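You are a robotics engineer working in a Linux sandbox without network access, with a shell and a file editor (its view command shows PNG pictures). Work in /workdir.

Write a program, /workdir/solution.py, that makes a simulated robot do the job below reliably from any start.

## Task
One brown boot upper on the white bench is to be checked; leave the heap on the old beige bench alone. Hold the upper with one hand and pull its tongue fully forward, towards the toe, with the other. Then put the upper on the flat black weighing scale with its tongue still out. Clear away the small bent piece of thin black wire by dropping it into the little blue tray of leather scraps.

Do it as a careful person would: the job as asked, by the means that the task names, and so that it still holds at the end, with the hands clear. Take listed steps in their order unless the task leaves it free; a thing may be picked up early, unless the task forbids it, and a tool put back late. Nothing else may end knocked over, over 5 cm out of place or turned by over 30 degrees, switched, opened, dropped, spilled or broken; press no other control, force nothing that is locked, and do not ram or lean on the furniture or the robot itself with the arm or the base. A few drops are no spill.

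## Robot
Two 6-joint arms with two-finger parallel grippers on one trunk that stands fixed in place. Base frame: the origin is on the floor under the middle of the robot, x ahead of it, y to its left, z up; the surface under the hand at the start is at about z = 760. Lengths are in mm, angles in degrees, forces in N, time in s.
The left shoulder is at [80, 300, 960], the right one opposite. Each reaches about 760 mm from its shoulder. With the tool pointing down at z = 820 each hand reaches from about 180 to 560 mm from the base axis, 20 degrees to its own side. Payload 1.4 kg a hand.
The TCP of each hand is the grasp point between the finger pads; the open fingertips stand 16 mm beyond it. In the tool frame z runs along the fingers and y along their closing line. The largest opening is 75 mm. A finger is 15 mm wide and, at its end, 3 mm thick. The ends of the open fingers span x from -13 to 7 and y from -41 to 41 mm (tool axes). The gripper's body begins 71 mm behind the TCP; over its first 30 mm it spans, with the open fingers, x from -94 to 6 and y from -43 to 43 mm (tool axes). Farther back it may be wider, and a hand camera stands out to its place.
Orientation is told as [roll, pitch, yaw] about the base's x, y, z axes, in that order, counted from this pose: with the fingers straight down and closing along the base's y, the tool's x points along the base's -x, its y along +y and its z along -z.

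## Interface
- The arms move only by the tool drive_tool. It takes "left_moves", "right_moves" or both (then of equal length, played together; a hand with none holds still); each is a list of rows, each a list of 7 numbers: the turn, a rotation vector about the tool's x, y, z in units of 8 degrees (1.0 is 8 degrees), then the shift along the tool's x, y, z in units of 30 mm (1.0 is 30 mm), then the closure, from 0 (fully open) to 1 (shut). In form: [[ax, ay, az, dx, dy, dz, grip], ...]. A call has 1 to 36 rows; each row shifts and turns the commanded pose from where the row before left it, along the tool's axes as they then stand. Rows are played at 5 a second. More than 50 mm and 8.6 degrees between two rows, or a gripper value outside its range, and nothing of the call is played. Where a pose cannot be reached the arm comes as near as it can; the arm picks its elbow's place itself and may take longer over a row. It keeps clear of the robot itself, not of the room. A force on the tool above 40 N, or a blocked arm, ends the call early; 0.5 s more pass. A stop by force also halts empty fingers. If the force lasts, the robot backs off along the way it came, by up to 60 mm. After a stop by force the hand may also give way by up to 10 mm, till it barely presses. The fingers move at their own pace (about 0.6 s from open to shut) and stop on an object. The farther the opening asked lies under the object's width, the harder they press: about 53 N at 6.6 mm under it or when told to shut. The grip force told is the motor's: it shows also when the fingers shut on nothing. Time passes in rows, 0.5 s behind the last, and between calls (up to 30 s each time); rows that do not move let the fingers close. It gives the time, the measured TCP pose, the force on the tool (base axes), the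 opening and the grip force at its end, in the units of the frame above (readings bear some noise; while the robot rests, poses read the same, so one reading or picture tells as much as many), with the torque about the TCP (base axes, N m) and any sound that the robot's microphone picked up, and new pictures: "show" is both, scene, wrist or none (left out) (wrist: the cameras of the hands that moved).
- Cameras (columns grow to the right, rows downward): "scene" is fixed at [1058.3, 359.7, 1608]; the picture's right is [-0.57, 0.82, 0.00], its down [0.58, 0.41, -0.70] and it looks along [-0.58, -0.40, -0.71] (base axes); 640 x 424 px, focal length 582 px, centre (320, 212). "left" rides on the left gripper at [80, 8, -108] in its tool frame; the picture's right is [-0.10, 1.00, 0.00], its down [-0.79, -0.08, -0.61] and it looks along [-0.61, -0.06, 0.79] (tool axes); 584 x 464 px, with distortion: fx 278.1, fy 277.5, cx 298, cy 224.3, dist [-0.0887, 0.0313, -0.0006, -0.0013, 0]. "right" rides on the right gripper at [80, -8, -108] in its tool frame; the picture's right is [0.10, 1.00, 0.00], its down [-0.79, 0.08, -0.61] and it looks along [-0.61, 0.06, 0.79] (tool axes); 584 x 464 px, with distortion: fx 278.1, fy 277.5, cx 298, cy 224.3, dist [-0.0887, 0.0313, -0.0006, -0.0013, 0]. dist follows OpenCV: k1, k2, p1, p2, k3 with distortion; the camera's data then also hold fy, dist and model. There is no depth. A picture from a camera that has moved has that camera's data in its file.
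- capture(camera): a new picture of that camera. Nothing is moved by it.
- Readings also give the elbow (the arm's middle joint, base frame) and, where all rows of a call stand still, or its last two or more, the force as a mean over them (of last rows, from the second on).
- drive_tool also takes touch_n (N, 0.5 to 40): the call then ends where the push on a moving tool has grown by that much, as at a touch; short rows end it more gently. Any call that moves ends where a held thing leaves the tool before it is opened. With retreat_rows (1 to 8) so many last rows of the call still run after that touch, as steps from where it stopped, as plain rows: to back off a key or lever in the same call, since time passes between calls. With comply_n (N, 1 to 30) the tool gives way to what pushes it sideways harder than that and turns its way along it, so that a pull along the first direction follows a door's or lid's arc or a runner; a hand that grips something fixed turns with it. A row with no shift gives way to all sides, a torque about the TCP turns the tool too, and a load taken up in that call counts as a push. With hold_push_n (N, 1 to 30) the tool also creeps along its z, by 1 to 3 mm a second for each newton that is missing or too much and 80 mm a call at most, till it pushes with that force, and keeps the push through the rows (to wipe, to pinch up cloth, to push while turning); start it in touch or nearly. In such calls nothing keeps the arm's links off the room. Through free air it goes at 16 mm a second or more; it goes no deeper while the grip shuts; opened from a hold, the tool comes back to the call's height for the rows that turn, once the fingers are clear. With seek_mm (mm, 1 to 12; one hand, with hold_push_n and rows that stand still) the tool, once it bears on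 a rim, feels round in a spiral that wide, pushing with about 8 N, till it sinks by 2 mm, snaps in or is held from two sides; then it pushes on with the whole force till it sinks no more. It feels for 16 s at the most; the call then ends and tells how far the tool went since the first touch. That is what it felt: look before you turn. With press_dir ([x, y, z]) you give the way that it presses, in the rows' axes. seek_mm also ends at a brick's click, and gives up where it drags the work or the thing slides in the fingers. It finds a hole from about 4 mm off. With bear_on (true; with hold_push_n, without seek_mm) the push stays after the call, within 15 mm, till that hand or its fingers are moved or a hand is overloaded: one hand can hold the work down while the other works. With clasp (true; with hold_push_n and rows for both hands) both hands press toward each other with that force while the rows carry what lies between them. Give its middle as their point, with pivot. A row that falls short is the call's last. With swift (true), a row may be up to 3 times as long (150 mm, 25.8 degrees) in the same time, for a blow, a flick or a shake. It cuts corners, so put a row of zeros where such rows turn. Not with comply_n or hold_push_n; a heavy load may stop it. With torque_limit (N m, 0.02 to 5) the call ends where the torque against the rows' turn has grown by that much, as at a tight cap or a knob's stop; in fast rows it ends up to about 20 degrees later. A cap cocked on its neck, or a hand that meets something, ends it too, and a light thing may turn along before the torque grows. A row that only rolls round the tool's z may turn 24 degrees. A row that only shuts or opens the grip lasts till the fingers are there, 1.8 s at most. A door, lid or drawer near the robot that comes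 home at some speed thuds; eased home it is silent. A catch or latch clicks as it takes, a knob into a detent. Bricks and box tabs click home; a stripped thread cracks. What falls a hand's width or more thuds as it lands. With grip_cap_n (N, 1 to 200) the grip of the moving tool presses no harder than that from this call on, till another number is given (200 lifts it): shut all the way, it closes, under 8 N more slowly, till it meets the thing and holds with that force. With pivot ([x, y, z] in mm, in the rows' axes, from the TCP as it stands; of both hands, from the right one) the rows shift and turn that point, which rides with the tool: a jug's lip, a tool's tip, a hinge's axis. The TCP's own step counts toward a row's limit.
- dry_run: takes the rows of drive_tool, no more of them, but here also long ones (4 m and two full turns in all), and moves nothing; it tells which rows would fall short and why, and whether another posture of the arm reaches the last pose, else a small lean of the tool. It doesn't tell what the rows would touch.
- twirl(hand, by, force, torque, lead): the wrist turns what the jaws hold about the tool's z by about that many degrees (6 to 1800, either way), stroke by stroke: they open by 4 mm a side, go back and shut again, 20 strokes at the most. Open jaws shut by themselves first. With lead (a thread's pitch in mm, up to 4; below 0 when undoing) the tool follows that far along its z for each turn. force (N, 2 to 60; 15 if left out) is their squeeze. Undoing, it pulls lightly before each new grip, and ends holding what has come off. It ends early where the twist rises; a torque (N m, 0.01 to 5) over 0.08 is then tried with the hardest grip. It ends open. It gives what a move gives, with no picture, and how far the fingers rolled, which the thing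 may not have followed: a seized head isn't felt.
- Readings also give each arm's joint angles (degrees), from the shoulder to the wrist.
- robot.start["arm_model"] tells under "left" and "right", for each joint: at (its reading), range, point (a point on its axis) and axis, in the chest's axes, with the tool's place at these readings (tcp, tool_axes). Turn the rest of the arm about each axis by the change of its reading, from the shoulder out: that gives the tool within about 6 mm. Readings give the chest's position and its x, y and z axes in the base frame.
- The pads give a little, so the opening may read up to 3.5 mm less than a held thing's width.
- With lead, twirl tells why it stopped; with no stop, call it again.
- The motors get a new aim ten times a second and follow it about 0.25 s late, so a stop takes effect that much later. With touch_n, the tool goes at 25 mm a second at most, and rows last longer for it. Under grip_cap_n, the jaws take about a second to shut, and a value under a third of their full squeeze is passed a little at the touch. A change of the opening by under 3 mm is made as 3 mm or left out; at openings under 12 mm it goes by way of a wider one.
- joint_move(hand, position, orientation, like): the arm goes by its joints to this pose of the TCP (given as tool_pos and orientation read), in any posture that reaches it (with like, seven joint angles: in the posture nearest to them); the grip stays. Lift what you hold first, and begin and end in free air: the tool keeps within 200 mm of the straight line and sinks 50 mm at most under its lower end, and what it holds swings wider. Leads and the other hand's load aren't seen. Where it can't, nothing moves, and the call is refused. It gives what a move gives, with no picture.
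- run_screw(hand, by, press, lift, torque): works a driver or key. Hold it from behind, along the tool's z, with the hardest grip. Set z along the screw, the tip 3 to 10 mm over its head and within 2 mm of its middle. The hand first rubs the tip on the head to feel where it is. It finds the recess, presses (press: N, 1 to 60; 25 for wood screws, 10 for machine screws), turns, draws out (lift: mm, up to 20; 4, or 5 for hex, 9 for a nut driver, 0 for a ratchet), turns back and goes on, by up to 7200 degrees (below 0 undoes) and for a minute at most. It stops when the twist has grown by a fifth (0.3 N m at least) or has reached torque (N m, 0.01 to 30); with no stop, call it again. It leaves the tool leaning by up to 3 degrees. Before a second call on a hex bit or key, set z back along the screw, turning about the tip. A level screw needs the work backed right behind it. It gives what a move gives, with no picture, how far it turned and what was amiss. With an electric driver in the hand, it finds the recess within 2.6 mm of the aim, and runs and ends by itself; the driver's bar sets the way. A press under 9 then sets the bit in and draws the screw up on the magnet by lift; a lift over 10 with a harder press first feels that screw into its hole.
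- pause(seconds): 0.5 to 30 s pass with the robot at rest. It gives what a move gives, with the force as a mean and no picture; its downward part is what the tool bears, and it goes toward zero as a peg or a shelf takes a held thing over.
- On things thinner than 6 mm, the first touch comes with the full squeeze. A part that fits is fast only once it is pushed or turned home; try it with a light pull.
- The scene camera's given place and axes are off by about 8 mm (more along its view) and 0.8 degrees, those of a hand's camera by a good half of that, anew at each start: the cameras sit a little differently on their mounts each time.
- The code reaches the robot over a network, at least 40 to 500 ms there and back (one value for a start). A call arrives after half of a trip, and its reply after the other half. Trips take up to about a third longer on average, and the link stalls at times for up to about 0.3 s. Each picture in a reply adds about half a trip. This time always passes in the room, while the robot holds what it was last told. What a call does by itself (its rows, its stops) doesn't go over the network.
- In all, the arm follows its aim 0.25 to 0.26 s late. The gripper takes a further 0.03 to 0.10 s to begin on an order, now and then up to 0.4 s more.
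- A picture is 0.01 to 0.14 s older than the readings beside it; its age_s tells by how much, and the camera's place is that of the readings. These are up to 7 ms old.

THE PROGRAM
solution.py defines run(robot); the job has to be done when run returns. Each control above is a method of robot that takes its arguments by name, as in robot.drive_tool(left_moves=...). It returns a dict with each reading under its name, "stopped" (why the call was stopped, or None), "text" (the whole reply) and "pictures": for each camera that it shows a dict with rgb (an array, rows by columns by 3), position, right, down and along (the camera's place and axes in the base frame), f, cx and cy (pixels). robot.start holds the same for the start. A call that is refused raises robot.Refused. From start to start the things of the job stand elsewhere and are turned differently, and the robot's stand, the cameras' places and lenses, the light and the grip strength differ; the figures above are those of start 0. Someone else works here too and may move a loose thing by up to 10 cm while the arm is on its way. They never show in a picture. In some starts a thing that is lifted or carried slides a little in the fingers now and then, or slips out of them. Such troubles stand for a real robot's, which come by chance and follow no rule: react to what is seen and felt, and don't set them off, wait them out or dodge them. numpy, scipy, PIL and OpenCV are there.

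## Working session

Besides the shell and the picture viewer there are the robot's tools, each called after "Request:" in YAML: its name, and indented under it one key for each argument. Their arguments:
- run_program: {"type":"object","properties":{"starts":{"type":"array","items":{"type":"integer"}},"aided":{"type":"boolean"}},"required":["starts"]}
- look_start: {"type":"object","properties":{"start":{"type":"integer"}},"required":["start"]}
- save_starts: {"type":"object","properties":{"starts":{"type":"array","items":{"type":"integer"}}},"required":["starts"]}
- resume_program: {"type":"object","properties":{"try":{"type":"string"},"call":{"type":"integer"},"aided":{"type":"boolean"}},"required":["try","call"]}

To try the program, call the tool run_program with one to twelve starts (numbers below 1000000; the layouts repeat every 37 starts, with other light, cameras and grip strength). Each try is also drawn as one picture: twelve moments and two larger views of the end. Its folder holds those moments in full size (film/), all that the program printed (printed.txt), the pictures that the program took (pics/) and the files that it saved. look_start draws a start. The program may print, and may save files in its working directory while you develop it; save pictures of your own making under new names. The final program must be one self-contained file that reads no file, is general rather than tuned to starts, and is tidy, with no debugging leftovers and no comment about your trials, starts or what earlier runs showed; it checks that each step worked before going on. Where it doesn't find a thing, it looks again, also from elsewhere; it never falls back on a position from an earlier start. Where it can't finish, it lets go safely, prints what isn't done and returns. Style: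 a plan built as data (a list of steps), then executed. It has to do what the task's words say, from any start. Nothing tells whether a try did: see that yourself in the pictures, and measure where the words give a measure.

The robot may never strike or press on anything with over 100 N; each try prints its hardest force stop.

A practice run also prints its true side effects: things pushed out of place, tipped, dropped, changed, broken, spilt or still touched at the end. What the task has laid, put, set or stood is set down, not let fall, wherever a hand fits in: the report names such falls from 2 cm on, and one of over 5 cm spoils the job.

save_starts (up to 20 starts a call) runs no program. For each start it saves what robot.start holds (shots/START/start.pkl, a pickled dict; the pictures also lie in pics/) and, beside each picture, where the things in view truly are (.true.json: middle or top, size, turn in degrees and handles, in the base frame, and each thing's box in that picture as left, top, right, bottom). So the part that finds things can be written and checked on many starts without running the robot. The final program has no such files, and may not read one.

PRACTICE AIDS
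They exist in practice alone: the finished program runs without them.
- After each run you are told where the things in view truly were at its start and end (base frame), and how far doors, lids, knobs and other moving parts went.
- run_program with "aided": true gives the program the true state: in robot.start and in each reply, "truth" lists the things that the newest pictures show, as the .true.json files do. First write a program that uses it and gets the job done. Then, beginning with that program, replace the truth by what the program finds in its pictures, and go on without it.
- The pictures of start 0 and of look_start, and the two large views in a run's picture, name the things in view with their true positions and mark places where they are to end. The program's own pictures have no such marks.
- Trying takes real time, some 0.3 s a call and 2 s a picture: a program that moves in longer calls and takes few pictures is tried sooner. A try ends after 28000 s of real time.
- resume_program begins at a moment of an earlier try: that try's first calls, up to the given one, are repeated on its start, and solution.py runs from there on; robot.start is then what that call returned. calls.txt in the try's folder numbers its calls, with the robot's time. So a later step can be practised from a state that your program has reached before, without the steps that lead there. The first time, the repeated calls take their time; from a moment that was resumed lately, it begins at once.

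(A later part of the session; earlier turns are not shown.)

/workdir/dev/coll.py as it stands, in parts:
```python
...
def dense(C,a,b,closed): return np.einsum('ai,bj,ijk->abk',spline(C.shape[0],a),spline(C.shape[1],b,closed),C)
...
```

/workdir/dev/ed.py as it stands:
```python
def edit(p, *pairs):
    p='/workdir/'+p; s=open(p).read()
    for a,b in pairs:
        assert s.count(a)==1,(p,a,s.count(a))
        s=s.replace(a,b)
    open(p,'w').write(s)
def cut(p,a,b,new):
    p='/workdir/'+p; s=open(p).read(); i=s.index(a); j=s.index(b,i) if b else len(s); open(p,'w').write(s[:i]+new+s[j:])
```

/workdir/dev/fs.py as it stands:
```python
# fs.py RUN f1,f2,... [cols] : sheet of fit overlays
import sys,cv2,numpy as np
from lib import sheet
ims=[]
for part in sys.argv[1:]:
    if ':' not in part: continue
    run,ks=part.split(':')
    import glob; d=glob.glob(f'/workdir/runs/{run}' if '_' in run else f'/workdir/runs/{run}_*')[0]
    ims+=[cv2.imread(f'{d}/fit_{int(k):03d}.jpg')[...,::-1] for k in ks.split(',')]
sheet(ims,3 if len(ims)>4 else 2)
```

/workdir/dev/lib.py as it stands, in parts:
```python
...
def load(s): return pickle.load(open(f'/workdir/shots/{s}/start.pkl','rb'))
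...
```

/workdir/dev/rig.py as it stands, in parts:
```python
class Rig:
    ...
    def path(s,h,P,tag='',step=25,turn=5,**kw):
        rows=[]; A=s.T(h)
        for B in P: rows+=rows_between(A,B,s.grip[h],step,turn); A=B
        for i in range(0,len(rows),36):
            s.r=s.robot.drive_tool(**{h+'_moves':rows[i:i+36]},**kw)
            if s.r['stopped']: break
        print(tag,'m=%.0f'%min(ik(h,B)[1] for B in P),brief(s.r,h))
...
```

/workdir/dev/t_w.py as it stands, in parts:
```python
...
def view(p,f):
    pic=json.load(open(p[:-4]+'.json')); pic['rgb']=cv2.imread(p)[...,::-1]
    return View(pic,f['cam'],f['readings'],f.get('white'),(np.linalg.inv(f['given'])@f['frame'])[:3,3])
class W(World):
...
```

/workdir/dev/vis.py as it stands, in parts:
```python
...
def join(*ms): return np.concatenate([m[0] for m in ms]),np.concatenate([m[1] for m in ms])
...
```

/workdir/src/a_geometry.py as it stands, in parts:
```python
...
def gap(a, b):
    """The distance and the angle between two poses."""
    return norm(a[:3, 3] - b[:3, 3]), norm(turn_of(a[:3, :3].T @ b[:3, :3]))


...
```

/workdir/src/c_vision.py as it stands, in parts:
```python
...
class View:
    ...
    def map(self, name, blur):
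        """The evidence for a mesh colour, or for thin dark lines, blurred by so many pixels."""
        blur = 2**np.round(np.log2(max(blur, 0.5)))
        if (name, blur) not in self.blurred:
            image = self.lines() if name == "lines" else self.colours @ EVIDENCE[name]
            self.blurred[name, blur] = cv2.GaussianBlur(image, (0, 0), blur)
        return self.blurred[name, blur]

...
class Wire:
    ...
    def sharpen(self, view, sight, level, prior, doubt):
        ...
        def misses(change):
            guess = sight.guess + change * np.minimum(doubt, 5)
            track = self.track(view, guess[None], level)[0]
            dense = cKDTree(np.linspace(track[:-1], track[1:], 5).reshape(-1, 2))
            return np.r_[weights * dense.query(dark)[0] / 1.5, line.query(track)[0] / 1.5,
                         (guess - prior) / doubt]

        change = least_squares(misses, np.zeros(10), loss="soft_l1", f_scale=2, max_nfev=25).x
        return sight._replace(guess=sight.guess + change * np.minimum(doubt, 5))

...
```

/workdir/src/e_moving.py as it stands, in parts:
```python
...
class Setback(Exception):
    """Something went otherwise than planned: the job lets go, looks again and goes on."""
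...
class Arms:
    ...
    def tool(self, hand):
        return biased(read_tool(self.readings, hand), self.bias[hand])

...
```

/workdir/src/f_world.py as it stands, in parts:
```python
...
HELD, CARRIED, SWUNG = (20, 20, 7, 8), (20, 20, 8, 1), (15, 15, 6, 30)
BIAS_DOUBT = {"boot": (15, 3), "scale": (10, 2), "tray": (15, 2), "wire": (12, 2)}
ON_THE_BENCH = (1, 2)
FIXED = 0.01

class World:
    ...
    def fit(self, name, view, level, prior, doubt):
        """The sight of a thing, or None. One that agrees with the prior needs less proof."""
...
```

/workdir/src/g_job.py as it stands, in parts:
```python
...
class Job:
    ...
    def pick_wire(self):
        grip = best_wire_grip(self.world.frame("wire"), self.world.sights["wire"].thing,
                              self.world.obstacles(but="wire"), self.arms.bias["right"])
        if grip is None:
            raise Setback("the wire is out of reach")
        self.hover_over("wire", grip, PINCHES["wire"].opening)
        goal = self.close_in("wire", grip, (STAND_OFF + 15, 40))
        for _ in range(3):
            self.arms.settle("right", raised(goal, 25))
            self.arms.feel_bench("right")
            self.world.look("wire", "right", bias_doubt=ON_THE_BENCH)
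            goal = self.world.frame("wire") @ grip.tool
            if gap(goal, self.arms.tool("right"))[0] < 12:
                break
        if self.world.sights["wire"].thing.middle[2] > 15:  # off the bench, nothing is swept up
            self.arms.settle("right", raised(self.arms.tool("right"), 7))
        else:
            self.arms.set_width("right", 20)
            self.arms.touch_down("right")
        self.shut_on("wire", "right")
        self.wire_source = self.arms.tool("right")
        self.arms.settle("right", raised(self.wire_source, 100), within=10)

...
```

View /workdir/viz/a.png

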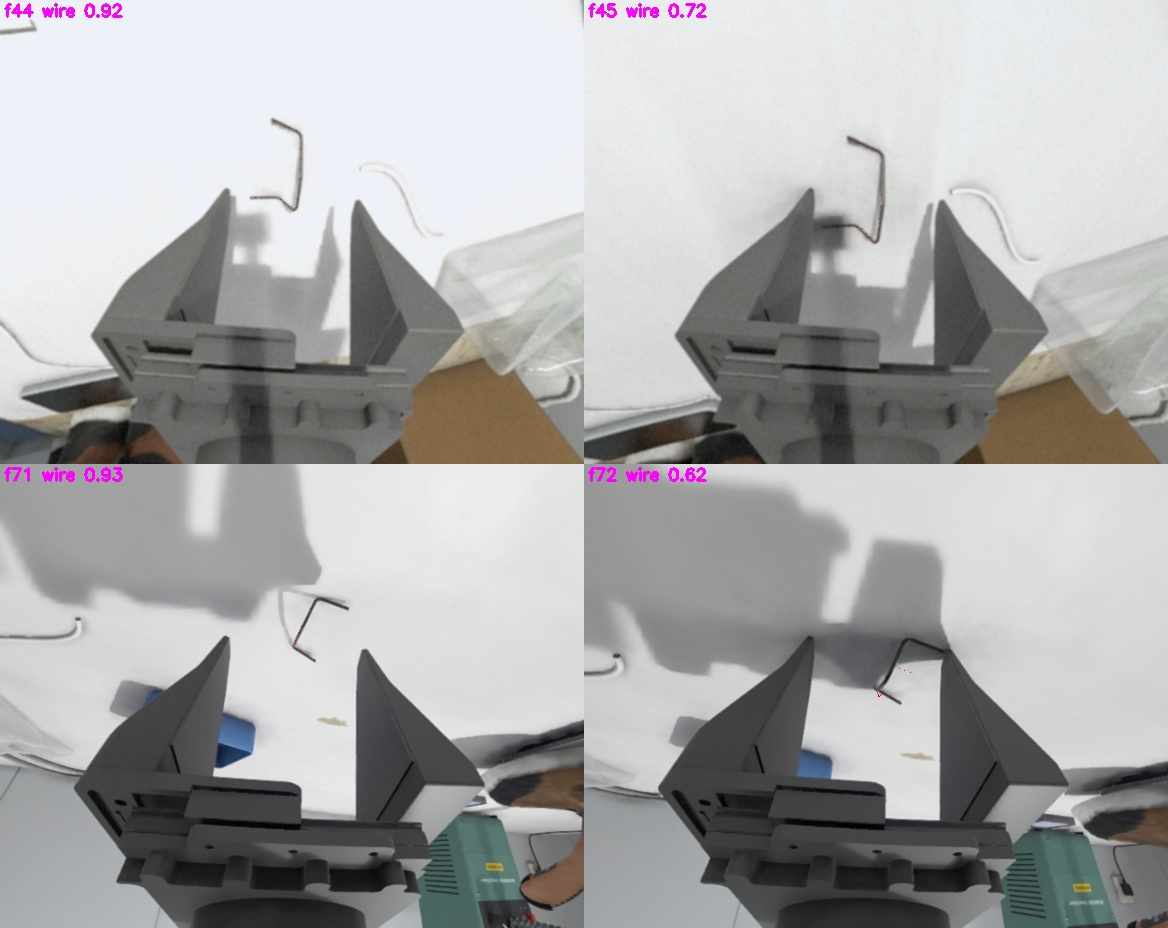

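```bash
cd /workdir/dev; cat t_w.py; export OMP_NUM_THREADS=1 OPENBLAS_NUM_THREADS=1; python - <<'E'
import glob,pickle,numpy as np
np.set_printoptions(precision=1,suppress=True,linewidth=170)
for d in sorted(glob.glob('/workdir/runs/02[4-8]*')):
    try: F=pickle.load(open(d+'/fits.pkl','rb'))
    except Exception: continue
    t=[f for f in F if f['name']=='tray' and f['cam']=='right' and f['doubt'][0]<500]
    print(d[-12:],' '.join(f"{f['q']:.2f}({f['prior'][8]:.0f}>{f['guess'][8]:.0f},{f['prior'][6]:.0f}>{f['guess'][6]:.0f})" for f in t))
E
```

```text
# wire fits before each touch-down, against the height that the touch told
from lib import *
import re
from scipy.spatial.transform import Rotation
G=use('abcdef'); globals().update({k:v for k,v in G.items() if not k.startswith('__')})
def cases():
    out=[]
    for d in sorted(glob.glob('/workdir/runs/02[2-9]*')+glob.glob('/workdir/runs/03*')):
        if not os.path.exists(d+'/log.txt'): continue
        L=open(d+'/log.txt').read().split('\n'); ks=None
        for l in L:
            if l.startswith('pick_wire'): ks=[]
            elif ks is not None and 'wire/right' in l: ks.append(int(re.search(r'f(\d+) ',l).group(1)))
            elif ks is not None and 'hold_push_n' in l:
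                m=re.search(r' r\[(.*?)\]\[(.*?)\]',l); last=(np.array(m.group(1).split(),float),np.array(m.group(2).split(),float)); ks2=list(ks)
                nxt=L[L.index(l)+1]
                if 'hold_push_n' not in nxt: out.append((os.path.basename(d),ks2,last)); ks=None
            elif l.startswith('!!'): ks=None
    return out
if os.path.exists('/tmp/wv.pkl') and len(sys.argv)<2: D=pickle.load(open('/tmp/wv.pkl','rb'))
else:
    D=[]
    for run,ks,last in cases():
        d='/workdir/runs/'+run; F=pickle.load(open(d+'/fits.pkl','rb'))
        P=[x for x in sorted(glob.glob(d+'/pics/*.png'),key=lambda x:int(os.path.basename(x).split('_')[0])) if not os.path.basename(x).startswith('000')]
        D.append((run,[(P[F[k]['pic']-1],F[k]) for k in ks],last))
    pickle.dump(D,open('/tmp/wv.pkl','wb'))
def view(p,f):
    pic=json.load(open(p[:-4]+'.json')); pic['rgb']=cv2.imread(p)[...,::-1]
    return View(pic,f['cam'],f['readings'],f.get('white'),(np.linalg.inv(f['given'])@f['frame'])[:3,3])
class W(World):
    def __init__(s): s.chance=np.random.default_rng(0)
if __name__=='__main__':
  E0=[];E1=[];t0=time.time()
  for run,fs,(pos,ori) in D:
    prior=fs[0][1]['prior'].copy(); w=W(); zs=[]; qs=[]
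    for p,f in fs:
        s=w.fit('wire',view(p,f),760.,prior,f['doubt'])
        if s: prior=s.guess.copy()
        zs.append(prior[6]); qs.append(s.quality if s else 0)
    T=read_tool({'right_tool_pos':pos,'right_orientation':ori},'right'); b=prior[4:].copy(); b[2]=0
    z=760-place(biased(T,b),np.r_[finger(50,1),finger(50,-1)])[:,2].min()
    E0.append(fs[-1][1]['guess'][6]-z); E1.append(zs[-1]-z)
    if '-q' not in os.environ.get('Q',''): print(run[:12],f'true{z:6.1f} old{E0[-1]:6.1f} new',np.array(zs)-z,' '.join(f'{q:.2f}' for q in qs))
  for E in (E0,E1): print(f'mean {np.mean(E):.1f} sd {np.std(E):.1f} max {np.max(E):.1f} min {np.min(E):.1f}')
  print(time.time()-t0)
024_start111 0.86(3>3,-3>-13) 0.81(3>2,-13>-14) 0.78(2>2,-14>-14)
024_start114 0.70(1>-1,5>11) 0.66(-1>-2,11>7) 0.69(-2>-2,7>5)
024_start116 0.81(0>-1,2>2) 0.83(-1>-2,2>2) 0.77(-2>-1,2>2)
024_start117 0.80(1>-1,6>-2) 0.81(-1>-3,-2>-7) 0.76(-3>-3,-7>-7)
024_start118 0.72(3>2,-4>-17) 0.71(2>1,-17>-21) 0.69(1>1,-21>-21)
024_start119 0.76(0>0,3>-1) 0.78(0>1,-1>-1) 0.81(1>0,-1>-3)
024_start122 0.77(-2>-1,-1>-2) 0.83(-1>-1,-2>-2) 0.82(-1>-0,-2>-2)
024_start124 0.79(-2>-3,7>5) 0.82(-3>-4,5>2) 0.76(-4>-4,2>2)
024_start135 0.77(1>-2,4>-9) 0.78(-2>-0,-9>-5) 0.81(-0>0,-5>-4)
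024_start142 0.71(2>0,12>-5) 0.78(0>1,-5>-2) 0.85(1>1,-2>-3)
025_start120 0.80(4>1,2>-5) 0.79(1>1,-5>-7) 0.73(1>0,-7>-9)
025_start121 0.65(4>2,7>7) 0.72(2>0,7>-1) 0.73(0>0,-1>-2)
025_start125 0.80(-1>-3,3>7) 0.81(-3>-3,7>5) 0.82(-3>-2,5>5)
025_start126 0.76(6>4,3>2) 0.80(4>2,2>-1) 0.82(2>2,-1>-3)
025_start127 0.72(11>8,-7>-22) 0.81(8>5,-22>-31) 0.79(5>5,-31>-29)
025_start130 0.77(4>4,-5>-4) 0.73(4>4,-4>-7) 0.72(4>4,-7>-9)
025_start132 0.72(-0>-0,5>5) 0.75(-0>-2,5>-3) 0.74(-2>-2,-3>-3)
025_start133 0.83(3>2,-5>-21) 0.81(2>1,-21>-20) 0.79(1>1,-20>-19)
025_start136 0.79(3>0,2>-10) 0.78(0>0,-10>-10) 0.67(0>-0,-10>-10)
025_start137 0.79(2>3,-3>-9) 0.82(3>1,-9>-17) 0.77(1>0,-17>-16)
026_start127 
026_start130 0.79(4>4,-5>-3) 0.70(4>4,-3>-8) 0.72(4>4,-8>-10)
026_start138 0.80(-1>-1,-0>-1) 0.82(-1>-1,-1>-1) 0.80(-1>-0,-1>-1)
026_start139 0.79(6>3,-7>-11) 0.81(3>3,-11>-10) 0.73(3>3,-10>-10)
026_start140 0.59(9>7,-2>1) 0.77(7>2,1>-7) 0.80(2>1,-7>-8) 0.77(1>1,-8>-8)
026_start141 0.76(3>2,-1>3) 0.76(2>1,3>0) 0.73(1>2,0>-1)
027_start127 0.76(5>6,-13>-27) 0.81(6>5,-27>-30) 0.78(5>5,-30>-28)
028_start127 0.78(5>6,-15>-27) 0.81(6>5,-27>-30) 0.79(5>5,-30>-28)
028_start140 0.80(3>1,-4>-10) 0.73(1>-0,-10>-13) 0.73(-0>-0,-13>-12)
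028_start143 0.80(-5>-6,2>10) 0.82(-6>-8,10>9) 0.78(-8>-8,9>9)
028_start144 0.78(-10>-10,2>19) 0.72(-10>-9,19>27) 0.71(-9>-10,27>25)
028_start145 0.79(1>0,-1>-3) 0.80(0>-0,-3>-3) 0.81(-0>0,-3>-3)
028_start146 0.81(-1>-0,0>1) 0.79(-0>0,1>2) 0.77(0>1,2>1)
028_start147 0.76(-1>0,-6>-19) 0.76(0>1,-19>-18) 0.79(1>2,-18>-18)
028_start149 0.29(12>11,-5>6) 0.35(11>11,6>1) 0.61(11>6,1>-5) 0.76(6>4,-5>-15) 0.76(4>4,-15>-16) 0.77(4>4,-16>-16)
```

```bash
cd /workdir/dev; export OMP_NUM_THREADS=1 OPENBLAS_NUM_THREADS=1; python - <<'E'
import glob,pickle,numpy as np
Q=[]
for d in sorted(glob.glob('/workdir/runs/02[0-8]*')):
    try: F=pickle.load(open(d+'/fits.pkl','rb'))
    except Exception: continue
    Q+=[(round(float(f['q']),2),f['cam'],f['ok'],f['doubt'][0]>500,d[-12:],k) for k,f in enumerate(F) if f['name']=='tray']
for q in sorted(Q)[:25]: print(q)
print(len(Q))
E
Q=-q python t_w.py x; cp -r ../src src_v28
python - <<'E'
from ed import *
edit('src/c_vision.py',
('''            return np.r_[weights * dense.query(dark)[0] / 1.5, line.query(track)[0] / 1.5,
                         (guess - prior) / doubt]

        change = least_squares(misses, np.zeros(10), loss="soft_l1", f_scale=2, max_nfev=25).x
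''','''            off = np.r_[weights * dense.query(dark)[0], line.query(track)[0]] / 1.5
            return np.r_[off / np.sqrt(0.5 + np.hypot(0.5, off / 4)), (guess - prior) / doubt]

        change = least_squares(misses, np.zeros(10), max_nfev=25).x
'''))
E
Q=-q python t_w.py
```

```text
(0.29, 'right', True, False, '028_start149', 47)
(0.35, 'right', True, False, '028_start149', 48)
(0.42, 'scene', True, False, '027_start127', 46)
(0.42, 'scene', True, True, '027_start127', 15)
(0.42, 'scene', True, True, '027_start127', 25)
(0.42, 'scene', True, True, '027_start127', 29)
(0.42, 'scene', True, True, '027_start127', 40)
(0.43, 'scene', True, True, '027_start127', 21)
(0.44, 'scene', True, False, '025_start127', 5)
(0.44, 'scene', True, False, '025_start127', 37)
(0.44, 'scene', True, False, '025_start127', 63)
(0.44, 'scene', True, False, '026_start127', 5)
(0.44, 'scene', True, False, '026_start127', 38)
(0.44, 'scene', True, False, '028_start127', 5)
(0.44, 'scene', True, False, '028_start127', 51)
(0.44, 'scene', True, True, '025_start127', 2)
(0.44, 'scene', True, True, '025_start127', 52)
(0.44, 'scene', True, True, '025_start127', 58)
(0.44, 'scene', True, True, '026_start127', 2)
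(0.44, 'scene', True, True, '026_start127', 55)
(0.44, 'scene', True, True, '026_start127', 71)
(0.44, 'scene', True, True, '026_start127', 87)
(0.44, 'scene', True, True, '026_start127', 103)
(0.44, 'scene', True, True, '026_start127', 119)
(0.44, 'scene', True, True, '026_start127', 136)
425
mean 2.9 sd 5.9 max 17.2 min -16.5
mean -2.4 sd 3.0 max 3.1 min -13.7
322.482394695282
Still running in the background as job /tmp/bash_jobs.1000/d3baef02a765 (pid 7890).
```

```bash
tail -4 /tmp/bash_jobs.1000/d3baef02a765/stdout; cat /tmp/bash_jobs.1000/d3baef02a765/stderr; nproc; cd /workdir/dev; export OMP_NUM_THREADS=1 OPENBLAS_NUM_THREADS=1; cat > t_b.py <<'E'
# on-bench wire looks and first tray looks, refitted
from t_w import *
import multiprocessing as mp
def pics(d): return [x for x in sorted(glob.glob(d+'/pics/*.png'),key=lambda x:int(os.path.basename(x).split('_')[0])) if not os.path.basename(x).startswith('000')]
def bench(d):
    F=pickle.load(open(d+'/fits.pkl','rb')); P=pics(d); out=[]
    for k,f in enumerate(F):
        if f['name']=='wire' and f['cam']=='right' and f['doubt'][6]==1:
            s=W().fit('wire',view(P[f['pic']-1],f),760.,f['prior'],f['doubt'])
            out.append(f"{d[-12:]} f{k} old q{f['q']:.2f} {(f['guess']-f['prior'])[[0,1,2,6,7,8]]} new "+(f"q{s.quality:.2f} {(s.guess-f['prior'])[[0,1,2,6,7,8]]}" if s else 'none'))
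    return out
if __name__=='__main__':
    for o in map(bench,sorted(glob.glob('/workdir/runs/02[6-8]*'))):
        for l in o: print(l)
E
timeout 550 python t_b.py
```

```text
322.482394695282
mean 2.9 sd 5.8 max 17.1 min -16.5
mean -2.5 sd 3.2 max 3.1 min -15.5
271.7621474266052
2
026_start127 f53 old q0.45 [-16.8  -8.7  15.5   1.1  -5.6  -2.9] new none
026_start130 f55 old q0.88 [-1.3 -3.3  0.3  1.   0.   0.3] new q0.89 [-3.2 -4.   1.5 -0.4 -0.7 -0.2]
026_start138 f39 old q0.90 [-0.5  0.1 -0.4  0.1 -0.8  0.2] new q0.91 [-0.7  0.3  0.8 -0.4  0.3 -0.9]
026_start139 f44 old q0.44 [ 4.9  0.9 -2.7  1.1 -3.2 -5.2] new none
026_start140 f113 old q0.61 [-2.5 -0.6  0.8  1.2 -4.7  5. ] new q0.60 [-4.1 -0.4  4.5 -0.3 -7.   7.7]
026_start141 f38 old q0.89 [ 0.1  1.2 -0.5  0.8 -0.7  0.3] new q0.88 [-0.3  1.4  0.5 -0.1  0.5 -1. ]
027_start127 f38 old q0.94 [ 3.8 -1.5 13.7 -0.4  0.3 -0.4] new q0.95 [ 3.8 -1.5 13.7 -0.4  0.3 -0.4]
027_start127 f45 old q0.90 [-0.2  2.7  3.6 -0.5  0.2  0.6] new q0.91 [-0.2  2.6  3.6 -0.5  0.2  0.6]
028_start127 f50 old q0.88 [-1.1 -3.2  1.6  0.3 -2.6  0.8] new q0.88 [-1.1 -3.2  1.6  0.4 -2.5  0.8]
028_start140 f51 old q0.74 [ 0.6  0.3  1.2 -0.7 -0.4  1.4] new q0.74 [ 0.6  0.3  1.3 -0.7 -0.5  1.6]
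028_start143 f72 old q0.62 [80.2 36.9 10.3 37.6 -2.3 -5. ] new q0.63 [ 39.9  17.2   4.8   6.8   0.5 -10. ]
028_start143 f79 old q0.74 [ 5.3  4.9 -1.  -0.4 -1.8  5.2] new q0.76 [ 5.2  4.8 -0.9 -0.5 -1.8  5. ]
028_start144 f52 old q0.79 [-0.5  2.2  0.5 -1.1 -0.9 -1.1] new q0.79 [-0.5  2.2  0.5 -1.  -0.9 -1. ]
028_start145 f47 old q0.81 [-0.8  1.   0.2 -1.5  0.5  0.8] new q0.81 [-0.8  0.9  0.2 -1.3  0.6  0.8]
028_start146 f39 old q0.95 [ 0.9  1.9 -1.6 -0.6 -0.3 -1.5] new q0.95 [ 0.8  1.9 -1.5 -0.6 -0.3 -1.5]
028_start147 f83 old q0.76 [-1.6  0.6 -2.  -1.1  2.2 -2.2] new q0.77 [-1.5  0.7 -2.1 -1.   2.2 -2.2]
028_start149 f45 old q0.72 [ 0.2 -0.4  3.3  0.3  4.1  6.7] new q0.74 [ 0.3 -0.4  3.4  0.3  3.6  5.9]
```

```bash
cd /workdir/dev; export OMP_NUM_THREADS=1 OPENBLAS_NUM_THREADS=1; sed -i "s/760.,f\['prior'\],f\['doubt'\])/760.,f['prior'],np.r_[f['doubt'][:6],0.3,0.3,0.3,0.01])/" t_b.py; timeout 550 python t_b.py; python fs.py 026_start139:44 026_start140:113 028_start143:79 028_start140:51
```

```text
026_start127 f53 old q0.45 [-16.8  -8.7  15.5   1.1  -5.6  -2.9] new none
026_start130 f55 old q0.88 [-1.3 -3.3  0.3  1.   0.   0.3] new q0.90 [-2.8 -3.7  1.6 -0.1 -0.1  0. ]
026_start138 f39 old q0.90 [-0.5  0.1 -0.4  0.1 -0.8  0.2] new q0.90 [-0.5  0.2  1.1 -0.   0.  -0.1]
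026_start139 f44 old q0.44 [ 4.9  0.9 -2.7  1.1 -3.2 -5.2] new none
026_start140 f113 old q0.61 [-2.5 -0.6  0.8  1.2 -4.7  5. ] new none
026_start141 f38 old q0.89 [ 0.1  1.2 -0.5  0.8 -0.7  0.3] new q0.86 [-0.4  1.6  0.4  0.   0.  -0.1]
027_start127 f38 old q0.94 [ 3.8 -1.5 13.7 -0.4  0.3 -0.4] new q0.95 [ 3.8 -2.  14.  -0.1  0.1 -0. ]
027_start127 f45 old q0.90 [-0.2  2.7  3.6 -0.5  0.2  0.6] new q0.90 [ 0.4  2.1  3.4 -0.1  0.1  0.1]
028_start127 f50 old q0.88 [-1.1 -3.2  1.6  0.3 -2.6  0.8] new q0.88 [-2.8 -3.2  0.7  0.  -0.1  0. ]
028_start140 f51 old q0.74 [ 0.6  0.3  1.2 -0.7 -0.4  1.4] new q0.71 [ 0.7  0.2  0.6 -0.2  0.1  0.1]
028_start143 f72 old q0.62 [80.2 36.9 10.3 37.6 -2.3 -5. ] new q0.60 [13.1  6.7  4.1  1.   0.7 -1.5]
028_start143 f79 old q0.74 [ 5.3  4.9 -1.  -0.4 -1.8  5.2] new none
028_start144 f52 old q0.79 [-0.5  2.2  0.5 -1.1 -0.9 -1.1] new q0.78 [-0.2  1.5  0.3 -0.1 -0.1 -0.1]
028_start145 f47 old q0.81 [-0.8  1.   0.2 -1.5  0.5  0.8] new q0.79 [-0.5  0.2 -0.1 -0.2  0.2  0.1]
028_start146 f39 old q0.95 [ 0.9  1.9 -1.6 -0.6 -0.3 -1.5] new q0.93 [ 0.9  2.6 -1.8 -0.  -0.  -0.1]
028_start147 f83 old q0.76 [-1.6  0.6 -2.  -1.1  2.2 -2.2] new q0.77 [-0.4  1.9 -2.1  0.2  0.4 -0.5]
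028_start149 f45 old q0.72 [ 0.2 -0.4  3.3  0.3  4.1  6.7] new q0.76 [ 1.1 -0.4  2.   0.   0.2  0.2]
```

View /workdir/viz/a.png

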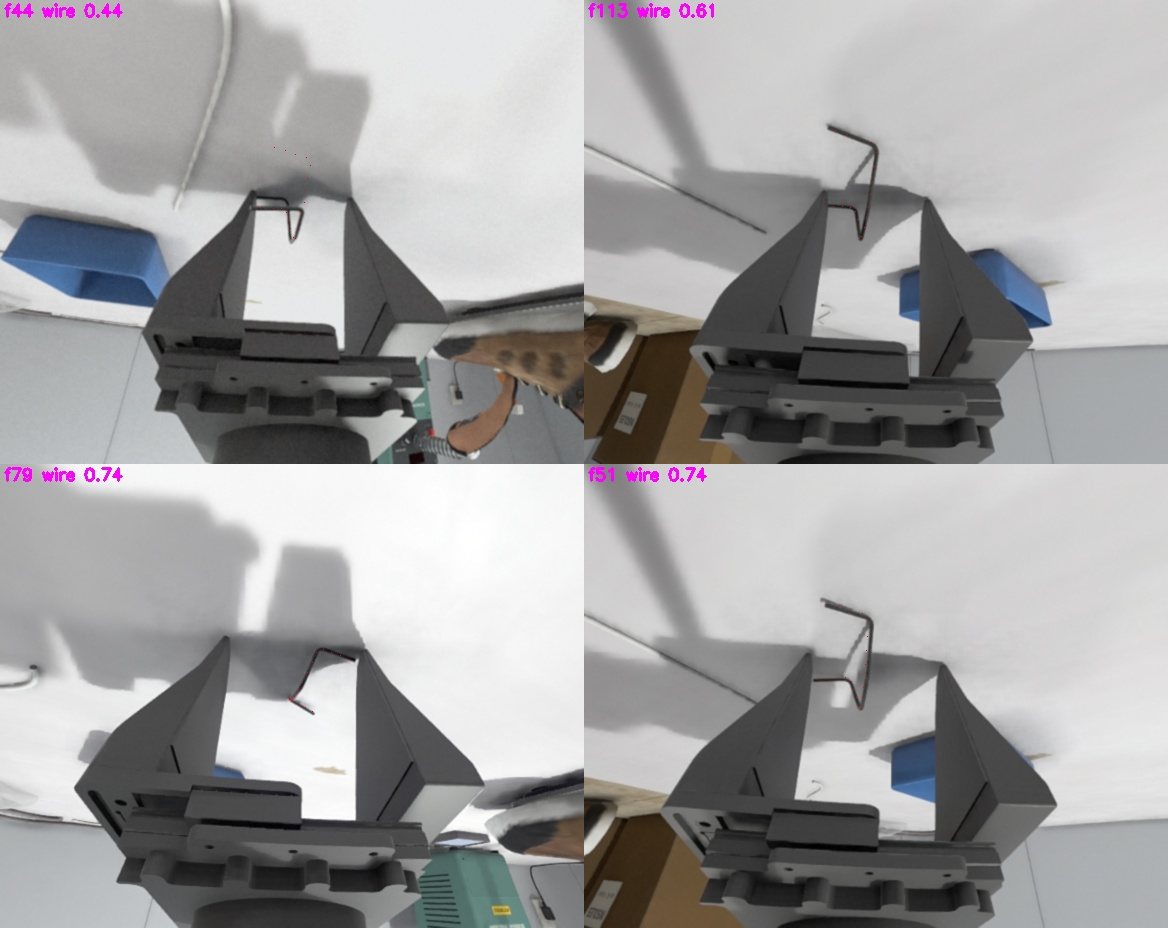

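```bash
cd /workdir/dev; export OMP_NUM_THREADS=1 OPENBLAS_NUM_THREADS=1; cat > t_t.py <<'E'
from t_b import *
for d in sorted(glob.glob('/workdir/runs/028*')+glob.glob('/workdir/runs/026_start140')+glob.glob('/workdir/runs/025_start12[17]')):
    F=pickle.load(open(d+'/fits.pkl','rb')); P=pics(d)
    ks=[k for k,f in enumerate(F) if f['name']=='tray' and f['cam']=='right' and f['doubt'][0]<500]
    f=F[ks[0]]; v=view(P[f['pic']-1],f); T=f['truth']['scrap tray']['centre']; line=f"{d[-12:]} last{F[ks[-1]]['guess'][[0,1,6,7,8]]} old q{f['q']:.2f}{f['guess'][[0,1,6,7,8]]}"
    for lean in (3,4.5):
        s=W().fit('tray',v,760.,f['prior'],np.r_[f['doubt'][:7],lean,lean,0.01])
        line+=f" | q{s.quality:.2f}{s.guess[[0,1,6,7,8]]}" if s else ' | none'
    print(line)
E
timeout 550 python t_t.py
```

```text
025_start121 last[ 691.1 -150.6   -1.9   -1.4    0.1] old q0.65[ 694.1 -151.6    7.4   -1.3    2.3] | q0.65[ 694.8 -152.2    6.1   -1.5    1.7] | q0.65[ 695.2 -152.3    5.    -1.5    1.3]
025_start127 last[ 709.9 -243.1  -28.7    1.8    4.8] old q0.72[ 718.2 -248.1  -22.2   -0.3    8.2] | q0.79[ 714.6 -245.5  -28.5    1.     6.4] | q0.79[ 714.2 -245.   -29.4    1.3    6.1]
026_start140 last[ 707.2 -209.6   -7.7   -3.     1.3] old q0.59[ 690.9 -214.5    0.6   -3.6    7.3] | q0.82[ 698.7 -213.4   -8.4   -3.1    3. ] | q0.82[ 699.4 -213.2   -9.    -3.     2.7]
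028_start127 last[ 707.9 -243.5  -28.2    1.8    4.9] old q0.78[ 715.1 -245.8  -27.2    0.6    5.8] | q0.78[ 714.8 -245.2  -27.5    1.     5.7] | q0.80[ 714.6 -244.5  -27.9    1.3    5.6]
028_start140 last[ 702.9 -210.3  -12.4   -2.6   -0.1] old q0.80[ 707.8 -213.9  -10.1   -2.9    1.2] | q0.80[ 707.8 -214.4  -10.4   -3.1    1.1] | q0.80[ 707.8 -214.5  -10.8   -3.1    1. ]
028_start143 last[ 726.5 -245.1    8.6    0.7   -7.9] old q0.80[ 731.6 -250.2   10.3    0.8   -6.3] | q0.81[ 731.8 -250.1    9.7    0.8   -6.5] | q0.83[ 731.5 -249.8    4.4    0.7   -8.1]
028_start144 last[ 695.6 -236.4   25.5    1.8  -10.1] old q0.78[ 697.7 -241.6   19.5   -0.9  -10.2] | q0.78[ 697.1 -239.2   20.9   -0.1   -9.8] | q0.77[ 696.7 -238.2   21.3    0.2   -9.6]
028_start145 last[ 501.2 -155.3   -2.9   -2.7    0.3] old q0.79[ 504.8 -160.2   -2.9   -2.5    0.1] | q0.79[ 505.1 -160.8   -3.2   -2.7   -0.1] | q0.79[ 505.2 -161.1   -3.5   -2.8   -0.2]
028_start146 last[ 592.5 -256.3    1.3   -3.4    0.8] old q0.81[ 597.8 -257.3    0.6   -2.9   -0.3] | q0.77[ 596.9 -257.7    2.    -3.     0.3] | q0.76[ 596.5 -257.8    2.7   -3.1    0.5]
028_start147 last[ 728.6 -268.   -17.7    2.     1.7] old q0.76[ 733.  -263.9  -19.     2.     0.4] | q0.76[ 733.  -263.8  -18.8    2.     0.5] | q0.77[ 733.  -263.8  -18.4    2.     0.6]
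028_start149 last[ 799.  -139.4  -15.9    0.4    3.5] old q0.29[ 816.9 -123.8    5.9    2.9   11.3] | q0.62[ 829.  -137.5   -4.5    0.4    5.8] | q0.71[ 811.2 -132.2  -12.8    0.6    3.6]
```

```bash
cd /workdir/dev; export OMP_NUM_THREADS=1 OPENBLAS_NUM_THREADS=1; cat > t_t.py <<'E'
from t_b import *
for d in sorted(glob.glob('/workdir/runs/028*')+glob.glob('/workdir/runs/025_start1[23]*')):
    F=pickle.load(open(d+'/fits.pkl','rb')); P=pics(d)
    ks=[k for k,f in enumerate(F) if f['name']=='tray' and f['cam']=='right' and f['doubt'][0]<500]
    f=F[ks[-1]]; v=view(P[f['pic']-1],f); line=f"{d[-12:]} old q{f['q']:.2f}{f['guess'][[0,1,6,7,8]]}"
    s=W().fit('tray',v,760.,f['prior'],np.r_[f['doubt'][:7],4.5,4.5,0.01])
    line+=f" | q{s.quality:.2f}{(s.guess-f['guess'])[[0,1,6,7,8]]}" if s else ' | none'
    print(line)
E
timeout 550 python t_t.py
```

```text
025_start120 old q0.73[ 669.  -211.7   -9.2    1.8    0.3] | q0.74[-0.   0.  -0.   0.1 -0. ]
025_start121 old q0.73[ 691.1 -150.6   -1.9   -1.4    0.1] | q0.73[-0.1 -0.1 -0.1 -0.  -0. ]
025_start125 old q0.82[ 601.7 -259.6    5.3    2.7   -2.4] | q0.82[-0.2  0.   0.4 -0.   0.4]
025_start126 old q0.82[602.2 -57.1  -3.   -0.7   2.5] | q0.82[-0.  0. -0.  0. -0.]
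025_start127 old q0.79[ 709.9 -243.1  -28.7    1.8    4.8] | q0.78[ 0.  0. -0.  0. -0.]
025_start130 old q0.72[ 649.8 -170.4   -9.3    2.9    4.1] | q0.70[-0.3  0.6 -0.7  0.5 -0.7]
025_start132 old q0.74[ 763.2 -151.5   -2.6    1.3   -2.4] | q0.74[ 0. -0. -0.  0. -0.]
025_start133 old q0.79[ 779.  -239.3  -19.1   -0.5    1.5] | q0.79[-0. -0.  0. -0.  0.]
025_start136 old q0.67[ 766.3 -280.5  -10.     2.7   -0.2] | q0.83[-1.4  1.4  3.9 -0.3  2.4]
025_start137 old q0.77[ 708.5 -206.6  -16.3   -2.     0.5] | q0.77[-0.1 -0.1 -0.1  0.  -0. ]
028_start127 old q0.79[ 707.9 -243.5  -28.2    1.8    4.9] | q0.79[-0.  0. -0.  0. -0.]
028_start140 old q0.73[ 702.9 -210.3  -12.4   -2.6   -0.1] | q0.72[-0.   0.  -0.   0.1 -0. ]
028_start143 old q0.78[ 726.5 -245.1    8.6    0.7   -7.9] | q0.78[-0.  0. -0.  0. -0.]
028_start144 old q0.71[ 695.6 -236.4   25.5    1.8  -10.1] | q0.70[-0.3 -0.1 -0.2  0.1 -0.1]
028_start145 old q0.81[ 501.2 -155.3   -2.9   -2.7    0.3] | q0.81[-0.1 -0.  -0.  -0.   0. ]
028_start146 old q0.77[ 592.5 -256.3    1.3   -3.4    0.8] | q0.77[-0.3 -0.1  0.3 -0.1  0.4]
028_start147 old q0.79[ 728.6 -268.   -17.7    2.     1.7] | q0.79[0. 0. 0. 0. 0.]
028_start149 old q0.77[ 799.  -139.4  -15.9    0.4    3.5] | q0.77[ 0. -0.  0. -0.  0.]
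```

```bash
cd /workdir/dev; python fs.py 028_start127:2,51
```

```text
(no output)
```

View /workdir/viz/a.png

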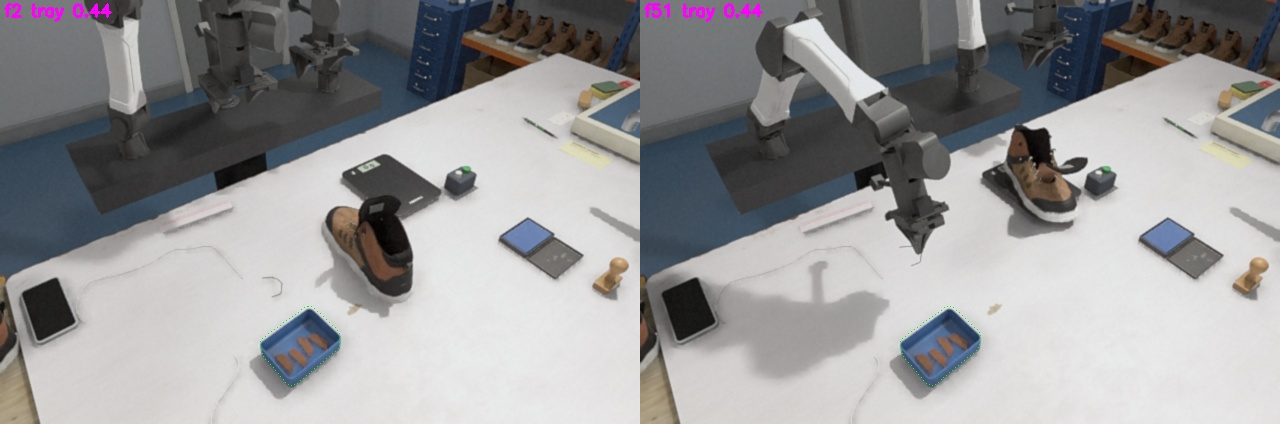

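```bash
cd /workdir/dev; python - <<'E'
from ed import *
edit('src/f_world.py',
('"tray": (15, 2), "wire": (12, 2)}','"tray": (15, 4), "wire": (12, 2)}'),
('ON_THE_BENCH = (1, 2)\n','ON_THE_BENCH = (0.3, 0.3)\n'))
edit('src/g_job.py',
('''            if gap(goal, self.arms.tool("right"))[0] < 12:
                break
''','''            miss = gap(goal, self.arms.tool("right"))[0]
            if miss > 40:
                raise Setback("the wire is no longer where it was")
            if miss < 12:
                break
'''))
edit('src/c_vision.py',
('''            off = np.r_[weights * dense.query(dark)[0], line.query(track)[0]] / 1.5
            return np.r_[off / np.sqrt(0.5 + np.hypot(0.5, off / 4)), (guess - prior) / doubt]
''','''            off = np.r_[weights * dense.query(dark)[0], line.query(track)[0]] / 1.5
            tempered = off / np.sqrt(0.5 + np.hypot(0.5, off / 4))  # stray pixels count less
            return np.r_[tempered, (guess - prior) / doubt]
'''))
E
./build.sh debug; awk 'length>100' ../src/*.py
```

```text
1708 lines
```

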